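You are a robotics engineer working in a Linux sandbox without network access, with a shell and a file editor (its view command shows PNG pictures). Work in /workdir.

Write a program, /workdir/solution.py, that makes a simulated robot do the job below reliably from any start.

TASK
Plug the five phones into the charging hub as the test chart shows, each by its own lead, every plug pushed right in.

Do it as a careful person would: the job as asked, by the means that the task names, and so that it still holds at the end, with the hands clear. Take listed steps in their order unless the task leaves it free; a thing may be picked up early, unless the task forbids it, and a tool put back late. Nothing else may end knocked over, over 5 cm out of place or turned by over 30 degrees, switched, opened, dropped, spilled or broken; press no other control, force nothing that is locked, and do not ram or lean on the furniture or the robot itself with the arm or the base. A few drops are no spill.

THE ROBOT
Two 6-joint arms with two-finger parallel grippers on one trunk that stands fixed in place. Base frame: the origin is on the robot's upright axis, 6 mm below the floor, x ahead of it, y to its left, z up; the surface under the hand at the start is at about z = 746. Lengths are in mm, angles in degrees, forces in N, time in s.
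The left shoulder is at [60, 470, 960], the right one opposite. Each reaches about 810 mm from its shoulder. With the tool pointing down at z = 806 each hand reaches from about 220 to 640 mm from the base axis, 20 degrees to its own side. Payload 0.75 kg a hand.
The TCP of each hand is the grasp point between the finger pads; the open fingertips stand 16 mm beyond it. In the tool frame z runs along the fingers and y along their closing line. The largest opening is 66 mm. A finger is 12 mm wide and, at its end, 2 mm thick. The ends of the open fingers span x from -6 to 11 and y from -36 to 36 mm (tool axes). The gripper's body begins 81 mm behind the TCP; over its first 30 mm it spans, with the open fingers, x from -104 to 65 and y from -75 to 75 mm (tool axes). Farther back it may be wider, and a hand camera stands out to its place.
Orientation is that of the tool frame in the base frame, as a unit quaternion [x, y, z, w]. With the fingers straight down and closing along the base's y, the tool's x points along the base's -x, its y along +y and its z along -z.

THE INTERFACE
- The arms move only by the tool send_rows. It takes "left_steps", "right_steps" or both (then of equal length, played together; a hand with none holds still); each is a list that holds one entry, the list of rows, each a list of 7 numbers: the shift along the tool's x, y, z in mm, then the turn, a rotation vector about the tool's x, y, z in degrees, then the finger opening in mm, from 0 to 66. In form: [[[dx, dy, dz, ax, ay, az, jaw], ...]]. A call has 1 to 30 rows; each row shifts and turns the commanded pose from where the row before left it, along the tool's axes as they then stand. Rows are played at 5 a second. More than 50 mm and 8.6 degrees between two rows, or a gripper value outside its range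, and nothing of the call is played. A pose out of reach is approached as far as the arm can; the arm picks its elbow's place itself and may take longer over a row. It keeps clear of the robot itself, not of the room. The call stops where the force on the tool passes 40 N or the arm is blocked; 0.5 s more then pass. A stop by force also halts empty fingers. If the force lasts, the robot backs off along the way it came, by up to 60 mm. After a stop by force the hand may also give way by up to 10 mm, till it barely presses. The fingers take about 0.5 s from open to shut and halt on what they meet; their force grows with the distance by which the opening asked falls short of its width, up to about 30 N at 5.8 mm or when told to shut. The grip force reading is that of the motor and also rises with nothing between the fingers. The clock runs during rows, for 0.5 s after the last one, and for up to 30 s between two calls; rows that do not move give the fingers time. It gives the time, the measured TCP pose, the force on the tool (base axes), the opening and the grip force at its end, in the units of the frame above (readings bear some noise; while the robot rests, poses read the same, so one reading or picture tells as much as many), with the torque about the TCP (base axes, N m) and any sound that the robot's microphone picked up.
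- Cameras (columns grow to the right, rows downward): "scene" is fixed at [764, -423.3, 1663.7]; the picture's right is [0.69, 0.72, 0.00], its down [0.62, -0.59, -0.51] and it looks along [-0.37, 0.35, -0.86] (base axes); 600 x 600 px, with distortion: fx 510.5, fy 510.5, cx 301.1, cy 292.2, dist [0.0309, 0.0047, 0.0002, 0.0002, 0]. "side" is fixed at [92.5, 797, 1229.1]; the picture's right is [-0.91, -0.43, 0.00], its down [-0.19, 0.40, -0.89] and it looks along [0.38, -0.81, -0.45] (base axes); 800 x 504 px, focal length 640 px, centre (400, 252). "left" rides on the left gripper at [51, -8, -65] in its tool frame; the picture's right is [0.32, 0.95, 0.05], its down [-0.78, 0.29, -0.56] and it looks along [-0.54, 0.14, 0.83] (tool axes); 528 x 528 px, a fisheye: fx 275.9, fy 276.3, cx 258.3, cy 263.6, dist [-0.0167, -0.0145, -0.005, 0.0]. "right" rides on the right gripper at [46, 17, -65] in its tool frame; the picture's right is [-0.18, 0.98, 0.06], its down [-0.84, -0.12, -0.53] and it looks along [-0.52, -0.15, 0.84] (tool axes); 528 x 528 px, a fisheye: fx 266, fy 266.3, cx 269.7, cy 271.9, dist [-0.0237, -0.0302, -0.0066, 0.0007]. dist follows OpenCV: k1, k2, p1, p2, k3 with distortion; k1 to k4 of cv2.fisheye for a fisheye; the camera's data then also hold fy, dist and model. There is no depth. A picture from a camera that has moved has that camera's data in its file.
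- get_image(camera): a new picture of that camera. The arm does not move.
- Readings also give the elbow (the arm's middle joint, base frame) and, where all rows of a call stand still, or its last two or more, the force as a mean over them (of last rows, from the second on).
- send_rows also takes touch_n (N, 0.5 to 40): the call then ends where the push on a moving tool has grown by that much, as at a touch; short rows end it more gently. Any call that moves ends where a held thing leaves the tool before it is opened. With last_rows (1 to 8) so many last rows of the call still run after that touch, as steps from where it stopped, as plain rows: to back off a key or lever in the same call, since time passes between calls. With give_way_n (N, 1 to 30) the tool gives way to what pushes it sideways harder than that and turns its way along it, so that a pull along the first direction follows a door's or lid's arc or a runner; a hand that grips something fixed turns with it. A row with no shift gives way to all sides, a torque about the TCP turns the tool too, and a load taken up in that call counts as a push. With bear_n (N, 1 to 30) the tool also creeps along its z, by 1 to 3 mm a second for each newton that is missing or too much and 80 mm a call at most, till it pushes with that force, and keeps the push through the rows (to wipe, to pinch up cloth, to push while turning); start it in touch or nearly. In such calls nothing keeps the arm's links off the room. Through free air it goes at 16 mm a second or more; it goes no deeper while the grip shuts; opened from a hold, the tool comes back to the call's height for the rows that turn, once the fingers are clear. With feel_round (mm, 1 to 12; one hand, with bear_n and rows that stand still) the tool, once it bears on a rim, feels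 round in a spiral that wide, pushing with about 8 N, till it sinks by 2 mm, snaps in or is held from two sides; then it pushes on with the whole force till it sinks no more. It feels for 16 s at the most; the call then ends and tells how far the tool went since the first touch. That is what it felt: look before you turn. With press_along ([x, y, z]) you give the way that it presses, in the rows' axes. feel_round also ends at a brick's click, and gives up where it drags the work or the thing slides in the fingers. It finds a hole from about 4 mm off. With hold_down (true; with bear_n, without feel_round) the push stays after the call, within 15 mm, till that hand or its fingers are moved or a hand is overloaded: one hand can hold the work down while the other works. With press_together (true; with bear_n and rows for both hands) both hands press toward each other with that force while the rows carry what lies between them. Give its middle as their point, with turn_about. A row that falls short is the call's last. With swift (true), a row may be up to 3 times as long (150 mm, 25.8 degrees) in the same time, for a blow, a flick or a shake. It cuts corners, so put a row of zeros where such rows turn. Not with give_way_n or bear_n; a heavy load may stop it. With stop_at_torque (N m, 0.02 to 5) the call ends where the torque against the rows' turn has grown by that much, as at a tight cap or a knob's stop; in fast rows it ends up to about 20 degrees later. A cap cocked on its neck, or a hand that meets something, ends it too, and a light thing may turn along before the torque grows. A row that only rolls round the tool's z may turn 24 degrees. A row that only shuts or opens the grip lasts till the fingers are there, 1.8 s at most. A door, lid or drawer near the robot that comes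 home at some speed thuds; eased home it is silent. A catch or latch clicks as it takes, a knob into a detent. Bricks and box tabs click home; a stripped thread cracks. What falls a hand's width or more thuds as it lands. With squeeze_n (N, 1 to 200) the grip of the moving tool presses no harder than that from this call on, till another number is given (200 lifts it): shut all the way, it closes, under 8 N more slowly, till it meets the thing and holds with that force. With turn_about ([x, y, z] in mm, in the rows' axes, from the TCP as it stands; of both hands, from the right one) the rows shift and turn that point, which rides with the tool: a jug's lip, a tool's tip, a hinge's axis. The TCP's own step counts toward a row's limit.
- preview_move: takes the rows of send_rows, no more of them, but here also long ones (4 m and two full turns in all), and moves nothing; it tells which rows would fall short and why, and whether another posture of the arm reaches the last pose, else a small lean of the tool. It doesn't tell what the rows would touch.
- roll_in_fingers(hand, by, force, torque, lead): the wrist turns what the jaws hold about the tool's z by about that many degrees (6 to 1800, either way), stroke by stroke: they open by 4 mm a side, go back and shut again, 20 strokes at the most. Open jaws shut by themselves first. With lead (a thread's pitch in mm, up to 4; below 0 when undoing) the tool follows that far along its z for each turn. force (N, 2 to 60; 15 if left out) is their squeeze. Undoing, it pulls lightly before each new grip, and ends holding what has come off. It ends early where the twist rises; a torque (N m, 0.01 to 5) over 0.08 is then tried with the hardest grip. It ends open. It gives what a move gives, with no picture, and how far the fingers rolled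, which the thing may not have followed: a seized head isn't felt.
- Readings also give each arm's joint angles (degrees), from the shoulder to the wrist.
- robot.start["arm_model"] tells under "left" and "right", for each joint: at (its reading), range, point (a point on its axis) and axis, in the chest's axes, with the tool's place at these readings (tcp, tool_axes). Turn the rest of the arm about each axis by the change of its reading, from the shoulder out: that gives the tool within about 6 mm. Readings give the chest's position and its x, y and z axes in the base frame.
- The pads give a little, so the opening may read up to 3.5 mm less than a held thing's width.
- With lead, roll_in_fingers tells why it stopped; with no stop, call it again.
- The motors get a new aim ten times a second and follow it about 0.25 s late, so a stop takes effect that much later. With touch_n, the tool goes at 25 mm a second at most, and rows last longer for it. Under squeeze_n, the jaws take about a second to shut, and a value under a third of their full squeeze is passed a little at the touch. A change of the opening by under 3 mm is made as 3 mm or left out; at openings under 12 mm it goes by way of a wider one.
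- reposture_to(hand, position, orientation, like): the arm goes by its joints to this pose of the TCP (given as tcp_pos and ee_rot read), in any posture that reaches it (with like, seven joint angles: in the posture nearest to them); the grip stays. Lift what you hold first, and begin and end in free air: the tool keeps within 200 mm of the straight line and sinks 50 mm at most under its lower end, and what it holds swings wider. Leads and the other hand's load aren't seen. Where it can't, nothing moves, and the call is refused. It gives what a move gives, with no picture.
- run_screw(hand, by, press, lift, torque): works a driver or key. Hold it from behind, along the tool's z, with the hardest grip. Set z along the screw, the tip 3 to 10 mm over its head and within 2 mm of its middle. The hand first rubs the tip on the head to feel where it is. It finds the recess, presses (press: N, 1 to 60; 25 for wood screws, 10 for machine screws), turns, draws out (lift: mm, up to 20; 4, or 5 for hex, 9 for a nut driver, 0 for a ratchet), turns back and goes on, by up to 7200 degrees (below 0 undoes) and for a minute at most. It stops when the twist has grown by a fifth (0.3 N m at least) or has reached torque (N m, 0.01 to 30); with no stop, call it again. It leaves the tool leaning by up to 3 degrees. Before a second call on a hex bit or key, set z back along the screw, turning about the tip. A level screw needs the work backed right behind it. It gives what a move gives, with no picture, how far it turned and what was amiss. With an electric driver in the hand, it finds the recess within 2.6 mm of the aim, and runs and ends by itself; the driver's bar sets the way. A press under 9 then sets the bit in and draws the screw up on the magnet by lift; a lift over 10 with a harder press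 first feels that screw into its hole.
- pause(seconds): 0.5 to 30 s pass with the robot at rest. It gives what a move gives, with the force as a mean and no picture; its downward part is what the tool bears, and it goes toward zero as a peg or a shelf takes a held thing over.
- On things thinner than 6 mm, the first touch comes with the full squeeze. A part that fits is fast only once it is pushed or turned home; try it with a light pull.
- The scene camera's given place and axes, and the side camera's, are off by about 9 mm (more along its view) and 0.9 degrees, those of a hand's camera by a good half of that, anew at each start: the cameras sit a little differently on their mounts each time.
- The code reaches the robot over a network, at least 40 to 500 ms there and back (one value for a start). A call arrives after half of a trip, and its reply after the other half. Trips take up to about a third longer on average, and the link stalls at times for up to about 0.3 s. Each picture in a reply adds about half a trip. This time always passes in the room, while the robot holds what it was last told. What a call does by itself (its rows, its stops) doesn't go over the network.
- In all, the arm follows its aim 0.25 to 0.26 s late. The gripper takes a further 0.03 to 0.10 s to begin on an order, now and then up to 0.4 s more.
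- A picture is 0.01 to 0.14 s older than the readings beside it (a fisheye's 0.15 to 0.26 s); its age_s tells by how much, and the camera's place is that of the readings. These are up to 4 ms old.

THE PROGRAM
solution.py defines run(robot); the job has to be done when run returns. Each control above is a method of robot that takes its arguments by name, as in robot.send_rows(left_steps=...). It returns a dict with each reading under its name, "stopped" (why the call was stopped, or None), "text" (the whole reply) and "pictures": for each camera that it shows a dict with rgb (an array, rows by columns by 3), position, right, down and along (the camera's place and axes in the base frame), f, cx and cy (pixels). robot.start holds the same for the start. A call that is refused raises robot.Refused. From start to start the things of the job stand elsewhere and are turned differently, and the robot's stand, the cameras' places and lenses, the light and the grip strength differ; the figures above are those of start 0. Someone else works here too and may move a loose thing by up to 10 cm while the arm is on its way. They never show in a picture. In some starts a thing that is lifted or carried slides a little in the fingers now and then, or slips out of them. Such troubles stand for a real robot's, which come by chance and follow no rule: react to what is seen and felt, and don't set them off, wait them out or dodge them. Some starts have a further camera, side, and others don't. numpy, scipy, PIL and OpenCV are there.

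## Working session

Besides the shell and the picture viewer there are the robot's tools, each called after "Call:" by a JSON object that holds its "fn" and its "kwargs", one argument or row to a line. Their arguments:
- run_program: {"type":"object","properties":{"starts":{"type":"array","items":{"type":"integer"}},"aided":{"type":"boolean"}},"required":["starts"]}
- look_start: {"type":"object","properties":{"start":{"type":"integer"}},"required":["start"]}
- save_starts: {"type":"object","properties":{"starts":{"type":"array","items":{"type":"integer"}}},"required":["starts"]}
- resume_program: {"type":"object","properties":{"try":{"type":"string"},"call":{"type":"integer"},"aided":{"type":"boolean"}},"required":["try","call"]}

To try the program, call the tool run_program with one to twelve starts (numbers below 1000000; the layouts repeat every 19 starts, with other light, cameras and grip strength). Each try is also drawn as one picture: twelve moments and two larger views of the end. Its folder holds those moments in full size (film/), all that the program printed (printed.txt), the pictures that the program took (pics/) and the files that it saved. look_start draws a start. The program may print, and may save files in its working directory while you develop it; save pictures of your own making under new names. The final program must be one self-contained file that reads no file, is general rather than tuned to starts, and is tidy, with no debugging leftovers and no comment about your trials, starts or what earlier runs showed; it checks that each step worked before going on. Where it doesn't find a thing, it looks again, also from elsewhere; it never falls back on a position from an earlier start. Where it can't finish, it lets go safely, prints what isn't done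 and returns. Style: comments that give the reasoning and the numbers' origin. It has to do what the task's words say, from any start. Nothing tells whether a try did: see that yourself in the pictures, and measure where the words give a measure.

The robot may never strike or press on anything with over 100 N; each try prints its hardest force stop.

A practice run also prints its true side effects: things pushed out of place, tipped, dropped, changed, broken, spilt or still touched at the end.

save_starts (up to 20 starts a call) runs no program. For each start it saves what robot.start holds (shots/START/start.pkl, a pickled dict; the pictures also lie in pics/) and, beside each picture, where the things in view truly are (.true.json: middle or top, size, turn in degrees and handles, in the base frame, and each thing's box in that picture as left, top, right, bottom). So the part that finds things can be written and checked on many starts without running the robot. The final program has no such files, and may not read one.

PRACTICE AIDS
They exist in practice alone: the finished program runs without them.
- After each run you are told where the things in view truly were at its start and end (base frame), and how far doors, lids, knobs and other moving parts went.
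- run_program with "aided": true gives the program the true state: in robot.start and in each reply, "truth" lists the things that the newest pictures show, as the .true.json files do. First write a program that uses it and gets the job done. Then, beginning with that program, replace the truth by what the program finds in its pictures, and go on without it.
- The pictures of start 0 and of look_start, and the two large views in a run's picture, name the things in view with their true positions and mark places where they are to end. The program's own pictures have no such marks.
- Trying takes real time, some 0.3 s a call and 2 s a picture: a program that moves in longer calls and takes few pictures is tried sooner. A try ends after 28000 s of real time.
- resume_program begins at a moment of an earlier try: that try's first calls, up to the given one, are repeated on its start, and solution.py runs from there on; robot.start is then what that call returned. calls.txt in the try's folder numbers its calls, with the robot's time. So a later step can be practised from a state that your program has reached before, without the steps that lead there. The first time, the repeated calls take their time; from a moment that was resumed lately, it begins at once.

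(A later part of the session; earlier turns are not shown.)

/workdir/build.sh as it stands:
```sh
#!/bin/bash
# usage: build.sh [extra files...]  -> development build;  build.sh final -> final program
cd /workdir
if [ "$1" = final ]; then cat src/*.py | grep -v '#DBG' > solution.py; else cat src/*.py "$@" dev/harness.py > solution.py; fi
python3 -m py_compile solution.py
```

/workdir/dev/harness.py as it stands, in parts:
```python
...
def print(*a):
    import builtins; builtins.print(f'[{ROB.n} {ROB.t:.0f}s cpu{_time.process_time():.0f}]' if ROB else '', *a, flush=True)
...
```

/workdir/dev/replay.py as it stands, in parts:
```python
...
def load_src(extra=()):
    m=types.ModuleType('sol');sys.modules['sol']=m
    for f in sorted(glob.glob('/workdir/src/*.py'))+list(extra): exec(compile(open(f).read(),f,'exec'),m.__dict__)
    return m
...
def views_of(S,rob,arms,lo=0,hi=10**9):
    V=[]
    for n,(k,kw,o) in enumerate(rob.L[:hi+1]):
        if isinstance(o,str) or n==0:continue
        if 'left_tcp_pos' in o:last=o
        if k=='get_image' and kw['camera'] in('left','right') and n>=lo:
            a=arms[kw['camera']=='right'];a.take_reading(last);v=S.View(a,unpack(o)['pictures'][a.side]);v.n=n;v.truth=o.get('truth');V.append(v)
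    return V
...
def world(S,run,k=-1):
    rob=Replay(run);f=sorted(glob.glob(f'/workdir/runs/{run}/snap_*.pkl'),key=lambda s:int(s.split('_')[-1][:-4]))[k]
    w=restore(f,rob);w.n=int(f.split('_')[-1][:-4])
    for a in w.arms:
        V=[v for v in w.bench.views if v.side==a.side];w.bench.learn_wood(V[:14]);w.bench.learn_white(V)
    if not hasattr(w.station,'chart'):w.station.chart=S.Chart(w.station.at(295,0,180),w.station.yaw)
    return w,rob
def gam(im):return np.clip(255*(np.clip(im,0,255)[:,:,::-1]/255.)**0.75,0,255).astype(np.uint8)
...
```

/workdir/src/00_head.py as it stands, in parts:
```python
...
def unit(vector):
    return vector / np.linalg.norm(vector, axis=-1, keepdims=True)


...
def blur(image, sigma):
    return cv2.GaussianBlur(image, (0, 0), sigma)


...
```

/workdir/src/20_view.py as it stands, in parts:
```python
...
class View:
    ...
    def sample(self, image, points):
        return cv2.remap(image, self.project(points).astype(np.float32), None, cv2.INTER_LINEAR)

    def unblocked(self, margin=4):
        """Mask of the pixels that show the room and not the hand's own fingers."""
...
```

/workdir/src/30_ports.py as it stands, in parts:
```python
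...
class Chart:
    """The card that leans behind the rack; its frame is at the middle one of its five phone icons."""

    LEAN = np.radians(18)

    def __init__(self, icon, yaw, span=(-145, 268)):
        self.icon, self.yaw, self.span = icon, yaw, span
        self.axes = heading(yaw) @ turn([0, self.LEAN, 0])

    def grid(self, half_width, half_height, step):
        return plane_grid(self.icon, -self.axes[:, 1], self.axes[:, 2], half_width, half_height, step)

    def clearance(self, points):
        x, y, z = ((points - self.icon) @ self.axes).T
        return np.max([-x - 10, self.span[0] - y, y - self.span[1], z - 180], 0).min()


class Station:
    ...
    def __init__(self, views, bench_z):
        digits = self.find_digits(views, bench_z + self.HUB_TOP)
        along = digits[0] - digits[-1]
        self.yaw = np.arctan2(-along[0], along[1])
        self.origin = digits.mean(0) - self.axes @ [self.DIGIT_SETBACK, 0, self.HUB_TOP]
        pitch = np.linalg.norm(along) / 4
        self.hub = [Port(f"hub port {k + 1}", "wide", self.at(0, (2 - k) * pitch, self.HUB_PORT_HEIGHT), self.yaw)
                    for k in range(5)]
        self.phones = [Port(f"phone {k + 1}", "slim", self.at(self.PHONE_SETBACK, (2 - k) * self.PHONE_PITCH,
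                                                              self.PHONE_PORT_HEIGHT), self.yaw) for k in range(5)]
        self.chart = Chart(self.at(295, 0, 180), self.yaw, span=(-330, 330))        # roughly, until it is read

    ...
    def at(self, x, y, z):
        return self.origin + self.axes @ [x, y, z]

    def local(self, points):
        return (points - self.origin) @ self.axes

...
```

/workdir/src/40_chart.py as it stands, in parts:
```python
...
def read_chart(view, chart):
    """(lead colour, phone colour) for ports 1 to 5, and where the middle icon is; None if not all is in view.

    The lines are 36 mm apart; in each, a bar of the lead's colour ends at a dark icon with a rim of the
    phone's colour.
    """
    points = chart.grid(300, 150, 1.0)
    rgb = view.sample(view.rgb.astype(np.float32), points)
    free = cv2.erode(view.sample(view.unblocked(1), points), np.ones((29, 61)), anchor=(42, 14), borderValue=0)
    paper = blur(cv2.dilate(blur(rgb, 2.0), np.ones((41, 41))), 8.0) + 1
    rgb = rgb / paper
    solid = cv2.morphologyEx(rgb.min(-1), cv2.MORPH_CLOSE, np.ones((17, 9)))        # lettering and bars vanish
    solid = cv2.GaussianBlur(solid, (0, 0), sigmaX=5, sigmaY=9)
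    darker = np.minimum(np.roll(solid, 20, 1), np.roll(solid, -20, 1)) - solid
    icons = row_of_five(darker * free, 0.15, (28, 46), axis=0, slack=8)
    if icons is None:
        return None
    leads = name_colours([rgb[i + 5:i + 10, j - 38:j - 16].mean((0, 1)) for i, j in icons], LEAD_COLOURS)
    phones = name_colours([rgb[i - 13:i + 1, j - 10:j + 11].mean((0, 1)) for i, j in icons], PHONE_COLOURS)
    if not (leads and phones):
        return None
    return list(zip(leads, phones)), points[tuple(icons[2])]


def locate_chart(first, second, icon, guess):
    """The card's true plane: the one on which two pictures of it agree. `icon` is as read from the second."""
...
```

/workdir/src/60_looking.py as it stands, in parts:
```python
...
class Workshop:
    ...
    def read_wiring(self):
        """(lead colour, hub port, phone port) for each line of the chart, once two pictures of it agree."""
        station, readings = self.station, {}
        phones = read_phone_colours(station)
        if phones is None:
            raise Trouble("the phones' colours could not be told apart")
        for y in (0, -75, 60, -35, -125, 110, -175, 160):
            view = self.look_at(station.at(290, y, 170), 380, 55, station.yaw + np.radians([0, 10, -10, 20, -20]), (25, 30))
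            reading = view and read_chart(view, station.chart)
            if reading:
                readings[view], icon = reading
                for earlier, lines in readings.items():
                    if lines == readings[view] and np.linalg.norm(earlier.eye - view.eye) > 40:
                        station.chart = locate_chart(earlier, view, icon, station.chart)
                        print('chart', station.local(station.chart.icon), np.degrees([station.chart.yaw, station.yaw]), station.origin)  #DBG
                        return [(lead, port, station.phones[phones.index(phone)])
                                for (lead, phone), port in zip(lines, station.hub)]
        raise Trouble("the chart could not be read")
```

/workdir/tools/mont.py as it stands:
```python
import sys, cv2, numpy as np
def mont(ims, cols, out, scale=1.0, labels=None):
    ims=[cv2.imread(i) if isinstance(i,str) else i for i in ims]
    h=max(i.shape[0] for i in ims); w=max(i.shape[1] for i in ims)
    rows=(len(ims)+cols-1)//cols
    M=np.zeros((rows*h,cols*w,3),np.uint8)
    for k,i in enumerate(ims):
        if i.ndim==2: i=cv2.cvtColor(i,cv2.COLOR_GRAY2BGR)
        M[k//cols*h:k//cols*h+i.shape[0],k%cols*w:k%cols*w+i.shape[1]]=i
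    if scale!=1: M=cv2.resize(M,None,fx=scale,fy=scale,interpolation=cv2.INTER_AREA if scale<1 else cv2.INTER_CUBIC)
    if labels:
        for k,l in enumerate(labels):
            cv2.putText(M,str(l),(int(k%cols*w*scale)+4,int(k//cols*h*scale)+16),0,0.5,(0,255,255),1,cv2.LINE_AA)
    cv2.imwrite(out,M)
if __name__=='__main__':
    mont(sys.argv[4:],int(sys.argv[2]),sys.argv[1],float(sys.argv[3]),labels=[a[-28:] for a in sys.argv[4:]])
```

```bash
cd /workdir && sed -i 's/Chart(self.at(295, 0, 180), self.yaw, span=(-330, 330))/Chart(self.at(335, 0, 178), self.yaw, span=(-330, 330))/; s/span=(-145, 268)/span=(-160, 295)/' src/30_ports.py && sed -i 's/(28, 46), axis=0/(31, 51), axis=0/; s/The lines are 36 mm apart/The lines are 40 mm apart/' src/40_chart.py && sed -i "s/    if not hasattr(w.station,'chart'):w.station.chart=S.Chart(w.station.at(295,0,180),w.station.yaw)/    if not hasattr(w.station,'chart'):w.station.chart=S.Chart(w.station.at(335,0,178),w.station.yaw)/" dev/replay.py && cat > dev/t13.py <<'E'
from replay import *
import itertools
S=load_src()
ims=[]
for run in sys.argv[1:]:
    w,rob=world(S,run);st=w.station;st.chart=S.Chart(st.at(335,0,178),st.yaw);V=views_of(S,rob,w.arms,w.n+1)[:3]
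    R=[(v,r) for v in V for r in [S.read_chart(v,st.chart)] if r]
    print(len(V),len(R),[r[0] for v,r in R][:1])
    for (a,_),(b,r) in itertools.combinations(R,2):
        c=S.locate_chart(a,b,r[1],st.chart);print(run,st.local(c.icon),np.degrees([c.yaw,st.yaw]),np.linalg.norm(a.eye-b.eye).round())
    ims.append(gam(b.sample(b.rgb,c.grid(330,220,1.0))))
mont(ims,2,'/workdir/v/a.png',1,list(range(len(ims))))
E
cd dev && python3 t13.py 018_start4 018_start6 018_start8
```

```text
3 2 [[('red', 'black'), ('white', 'pink'), ('blue', 'purple'), ('yellow', 'green'), ('grey', 'orange')]]
018_start4 [353.38 -74.36 185.75] [-1.6 -3.6] 60.0
3 2 [[('red', 'black'), ('white', 'pink'), ('blue', 'purple'), ('yellow', 'green'), ('grey', 'orange')]]
018_start6 [ 341.98 -106.26  174.99] [-2.28 -4.28] 60.0
3 3 [[('red', 'black'), ('white', 'pink'), ('blue', 'purple'), ('yellow', 'green'), ('grey', 'orange')]]
018_start8 [345.01 -31.65 170.63] [-4.69 -6.69] 121.0
018_start8 [341.22 -31.51 172.07] [-0.69 -6.69] 61.0
018_start8 [341.22 -31.51 172.07] [-4.69 -6.69] 60.0
```

View /workdir/v/a.png

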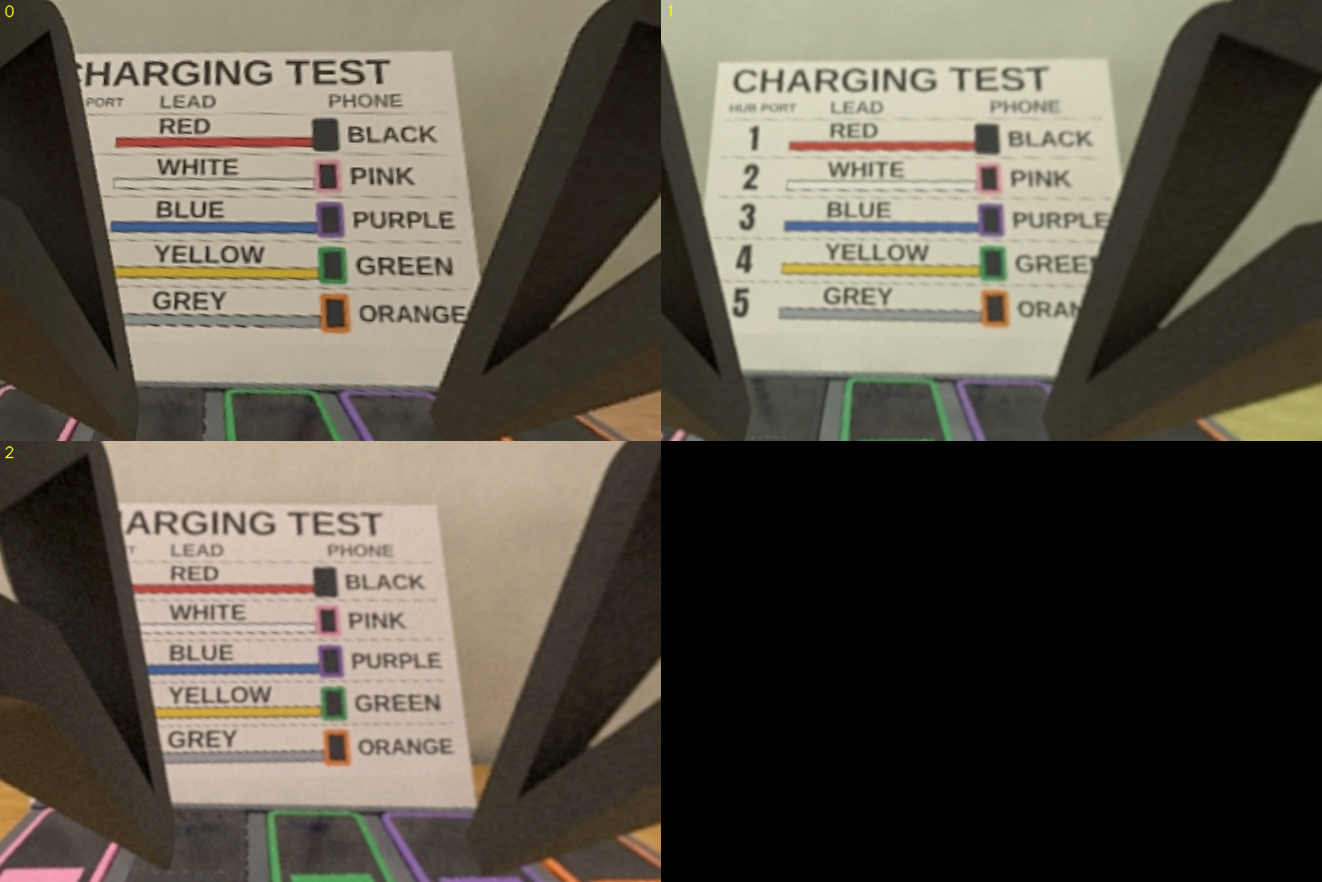

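```bash
cd /workdir/dev && cat > t13b.py <<'E'
from replay import *
import itertools
from scipy.optimize import minimize
S=load_src()
ims=[]
for run in sys.argv[1:]:
    w,rob=world(S,run);st=w.station;S.Chart.LEAN=np.radians(18);st.chart=S.Chart(st.at(335,0,178),st.yaw);V=views_of(S,rob,w.arms,w.n+1)[:3]
    R=[(v,r) for v in V for r in [S.read_chart(v,st.chart)] if r]
    (a,_),(b,r)=R[:2]
    c=S.locate_chart(a,b,r[1],st.chart)
    greys = [S.blur(view.rgb[..., 1].astype(np.float32), 1.0) for view in (a, b)]
    marks = [(grey - S.blur(grey, 4.0)) * view.unblocked(10) for grey, view in zip(greys, (a, b))]
    def mk(x):
        S.Chart.LEAN=np.radians(x[2]);return S.Chart(c.icon+x[0]*S.unit(c.icon-b.eye),st.yaw+np.radians(x[1]))
    def f(x):
        ch=mk(x)
        A,B=(view.sample(mark, ch.grid(150, 100, 2.0)) for mark, view in zip(marks, (a, b)))
        return -(A * B).sum() / (np.linalg.norm(A * (B != 0)) * np.linalg.norm(B * (A != 0)) + 1e-9)
    o=minimize(f,[0,0,25],method='Nelder-Mead',options=dict(initial_simplex=[[0,0,25],[4,0,25],[0,3,25],[0,0,33]]))
    ch=mk(o.x);print(run,o.x,o.fun,st.local(ch.icon))
    ims.append(gam(b.sample(b.rgb,ch.grid(330,220,1.0))))
mont(ims,2,'/workdir/v/a.png',1,list(range(len(ims))))
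E
python3 t13b.py 018_start4 018_start6 018_start8
```

```text
018_start4 [-1.68  0.35 30.01] -0.9752983450889587 [351.78 -73.9  185.93]
018_start6 [-4.05 -0.53 29.81] -0.9834779500961304 [ 338.13 -105.11  175.55]
018_start8 [-5.72  3.76 29.83] -0.9745314717292786 [339.35 -31.34 171.43]
```

View /workdir/v/a.png

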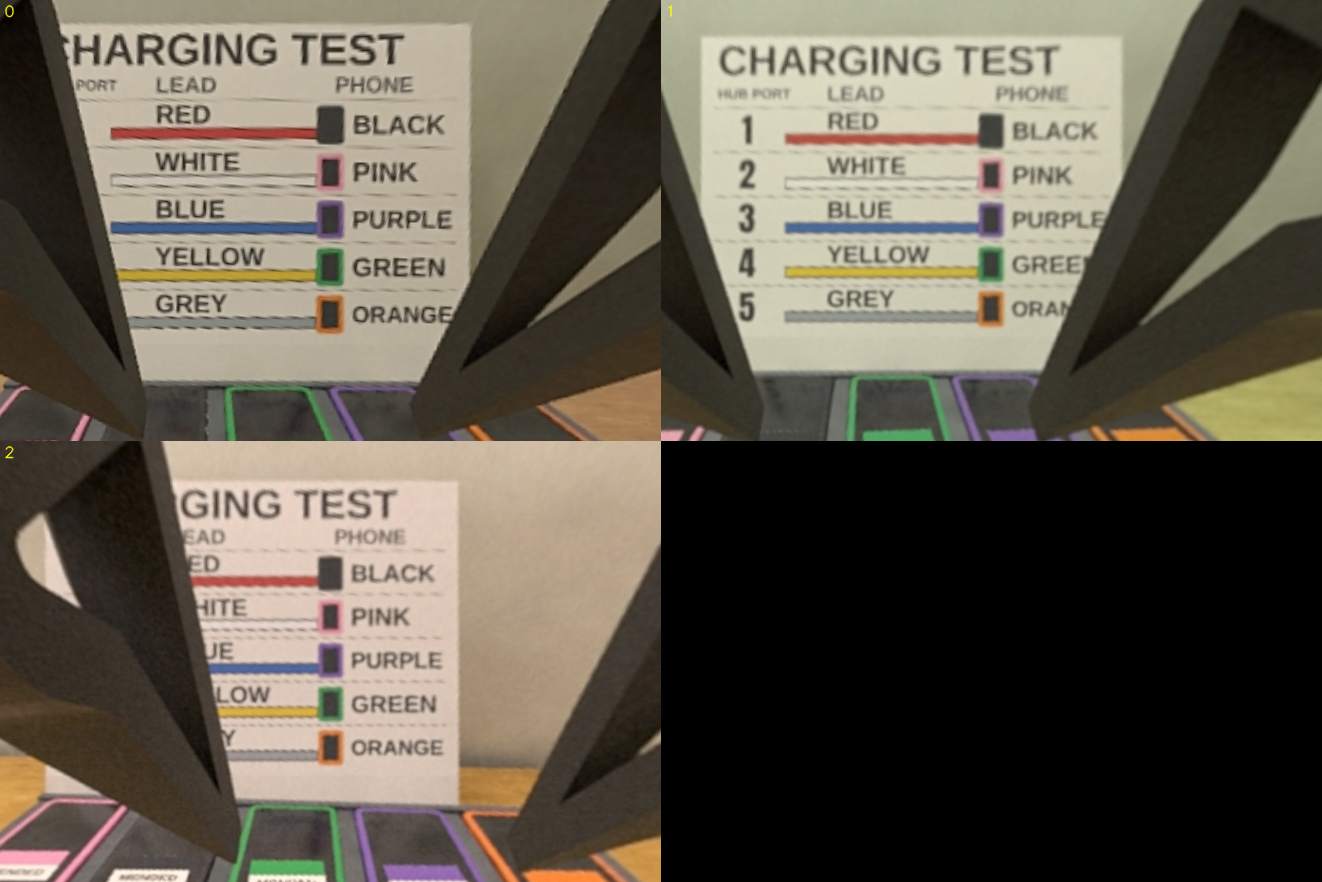

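```bash
cd /workdir && sed -i 's/LEAN = np.radians(18)/LEAN = np.radians(30)/; s/span=(-160, 295)/span=(-145, 310)/; s/z - 180\]/z - 200]/; s/self.at(335, 0, 178)/self.at(340, 0, 178)/' src/30_ports.py && sed -i 's/(31, 51), axis=0/(35, 56), axis=0/; s/The lines are 40 mm apart/The lines are 45 mm apart/; s/rgb\[i - 13:i + 1, j - 10:j + 11\]/rgb[i - 16:i + 1, j - 12:j + 13]/; s/np.ones((17, 9))/np.ones((21, 11))/; s/sigmaX=5, sigmaY=9/sigmaX=6, sigmaY=11/; s/np.roll(solid, 20, 1), np.roll(solid, -20, 1)/np.roll(solid, 24, 1), np.roll(solid, -24, 1)/; s/np.ones((41, 41))/np.ones((49, 49))/; s/j - 38:j - 16/j - 42:j - 18/; s/np.ones((29, 61)), anchor=(42, 14)/np.ones((35, 67)), anchor=(46, 17)/; s/chart.grid(300, 150, 1.0)/chart.grid(320, 180, 1.0)/' src/40_chart.py && sed -i 's/station.at(290, y, 170), 380/station.at(290, y, 170), 380/' src/60_looking.py && cd dev && sed -i 's/335,0,178/340,0,178/' t13.py replay.py && python3 t13.py 018_start4 018_start6 018_start8 && cd .. && ./build.sh
```

```text
3 2 [[('red', 'black'), ('white', 'pink'), ('blue', 'purple'), ('yellow', 'green'), ('grey', 'orange')]]
018_start4 [352.65 -73.16 185.78] [-3.6 -3.6] 60.0
3 2 [[('red', 'black'), ('white', 'pink'), ('blue', 'purple'), ('yellow', 'green'), ('grey', 'orange')]]
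018_start6 [ 338.5 -105.   175.4] [-4.28 -4.28] 60.0
3 3 [[('red', 'black'), ('white', 'pink'), ('blue', 'purple'), ('yellow', 'green'), ('grey', 'orange')]]
018_start8 [340.46 -31.22 171.39] [-2.69 -6.69] 121.0
018_start8 [340.38 -30.75 171.34] [-2.69 -6.69] 61.0
018_start8 [340.38 -30.75 171.34] [-4.69 -6.69] 60.0
```

Call:
{"fn": "run_program", "kwargs": {
  "starts": [10,2],
  "aided": true
}}

```text
start 10: the program ran to its end; ended at 2159 s after 1082 calls; force stops 3, the hardest at 40 N; side effects: none; picture: runs/019_start10/film.png
truly, at the start (base frame, mm): red test lead middle [511.0, 338.0, 740.0]; wide red plug middle [599.0, 396.0, 743.0], turned -66.0 degrees; slim red plug middle [659.0, 350.0, 742.0], turned -66.0 degrees; white test lead middle [319.0, 300.0, 742.0]; wide white plug middle [390.0, 254.0, 743.0], turned -92.0 degrees; slim white plug middle [417.0, 207.0, 742.0], turned -142.0 degrees; blue test lead middle [365.0, -265.0, 741.0]; wide blue plug middle [470.0, -191.0, 743.0], turned -64.0 degrees; slim blue plug middle [487.0, -230.0, 742.0], turned -65.0 degrees; yellow test lead middle [286.0, 574.0, 740.0]; wide yellow plug middle [390.0, 550.0, 743.0], turned -152.0 degrees; slim yellow plug middle [363.0, 454.0, 742.0], turned -172.0 degrees; grey test lead middle [426.0, -307.0, 741.0]; wide grey plug middle [555.0, -313.0, 743.0], turned -102.0 degrees; slim grey plug middle [545.0, -354.0, 742.0], turned -102.0 degrees; pink phone middle [585.0, 232.0, 806.0], turned -85.0 degrees
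truly, at the end (base frame, mm): red test lead middle [468.0, 250.0, 783.0]; wide red plug middle [441.0, 163.0, 763.0], turned -83.0 degrees; slim red plug middle [612.0, 332.0, 745.0], turned 22.0 degrees; white test lead middle [371.0, 182.0, 760.0]; wide white plug middle [447.0, 109.0, 763.0], turned -85.0 degrees; slim white plug middle [503.0, 225.0, 805.0], turned -86.0 degrees; blue test lead middle [397.0, -38.0, 791.0]; wide blue plug middle [451.0, 53.0, 764.0], turned -86.0 degrees; slim blue plug middle [527.0, -23.0, 806.0], turned -84.0 degrees; yellow test lead middle [385.0, 167.0, 759.0]; wide yellow plug middle [401.0, 365.0, 743.0], turned -21.0 degrees; slim yellow plug middle [519.0, 60.0, 806.0], turned -86.0 degrees; grey test lead middle [409.0, -80.0, 791.0]; wide grey plug middle [463.0, -58.0, 763.0], turned -85.0 degrees; slim grey plug middle [535.0, -107.0, 806.0], turned -84.0 degrees; pink phone middle [585.0, 232.0, 806.0], turned -85.0 degrees

start 2: the program ran to its end; ended at 2275 s after 1102 calls; force stops 2, the hardest at 43 N; side effects: none; picture: runs/019_start2/film.png
truly, at the start (base frame, mm): red test lead middle [473.0, 240.0, 741.0]; wide red plug middle [578.0, 315.0, 744.0], turned -64.0 degrees; slim red plug middle [595.0, 277.0, 743.0], turned -64.0 degrees; white test lead middle [301.0, 166.0, 741.0]; wide white plug middle [421.0, 215.0, 744.0], turned -83.0 degrees; slim white plug middle [432.0, 149.0, 743.0], turned -77.0 degrees; blue test lead middle [326.0, -291.0, 741.0]; wide blue plug middle [428.0, -220.0, 744.0], turned -98.0 degrees; slim blue plug middle [467.0, -333.0, 743.0], turned -100.0 degrees; yellow test lead middle [308.0, 315.0, 741.0]; wide yellow plug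 middle [335.0, 443.0, 744.0], turned -37.0 degrees; slim yellow plug middle [428.0, 386.0, 743.0], turned -55.0 degrees; grey test lead middle [555.0, -356.0, 741.0]; slim grey plug middle [643.0, -343.0, 743.0], turned -18.0 degrees; purple phone middle [573.0, -89.0, 808.0], turned -84.0 degrees; green phone middle [564.0, -6.0, 808.0], turned -84.0 degrees
truly, at the end (base frame, mm): red test lead middle [343.0, 122.0, 760.0]; wide red plug middle [403.0, 91.0, 763.0], turned -87.0 degrees; slim red plug middle [472.0, 70.0, 806.0], turned 93.0 degrees; white test lead middle [341.0, 119.0, 761.0]; wide white plug middle [410.0, 34.0, 764.0], turned -85.0 degrees; slim white plug middle [465.0, 152.0, 807.0], turned -84.0 degrees; blue test lead middle [382.0, -130.0, 768.0]; wide blue plug middle [416.0, -22.0, 764.0], turned -82.0 degrees; slim blue plug middle [490.0, -97.0, 808.0], turned -88.0 degrees; yellow test lead middle [345.0, 53.0, 769.0]; wide yellow plug middle [334.0, -43.0, 744.0], turned 18.0 degrees; slim yellow plug middle [483.0, -14.0, 807.0], turned 96.0 degrees; grey test lead middle [357.0, -198.0, 761.0]; wide grey plug middle [428.0, -132.0, 764.0], turned -85.0 degrees; pink phone middle [547.0, 161.0, 808.0], turned -84.0 degrees; orange phone middle [583.0, -172.0, 808.0], turned -84.0 degrees
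```

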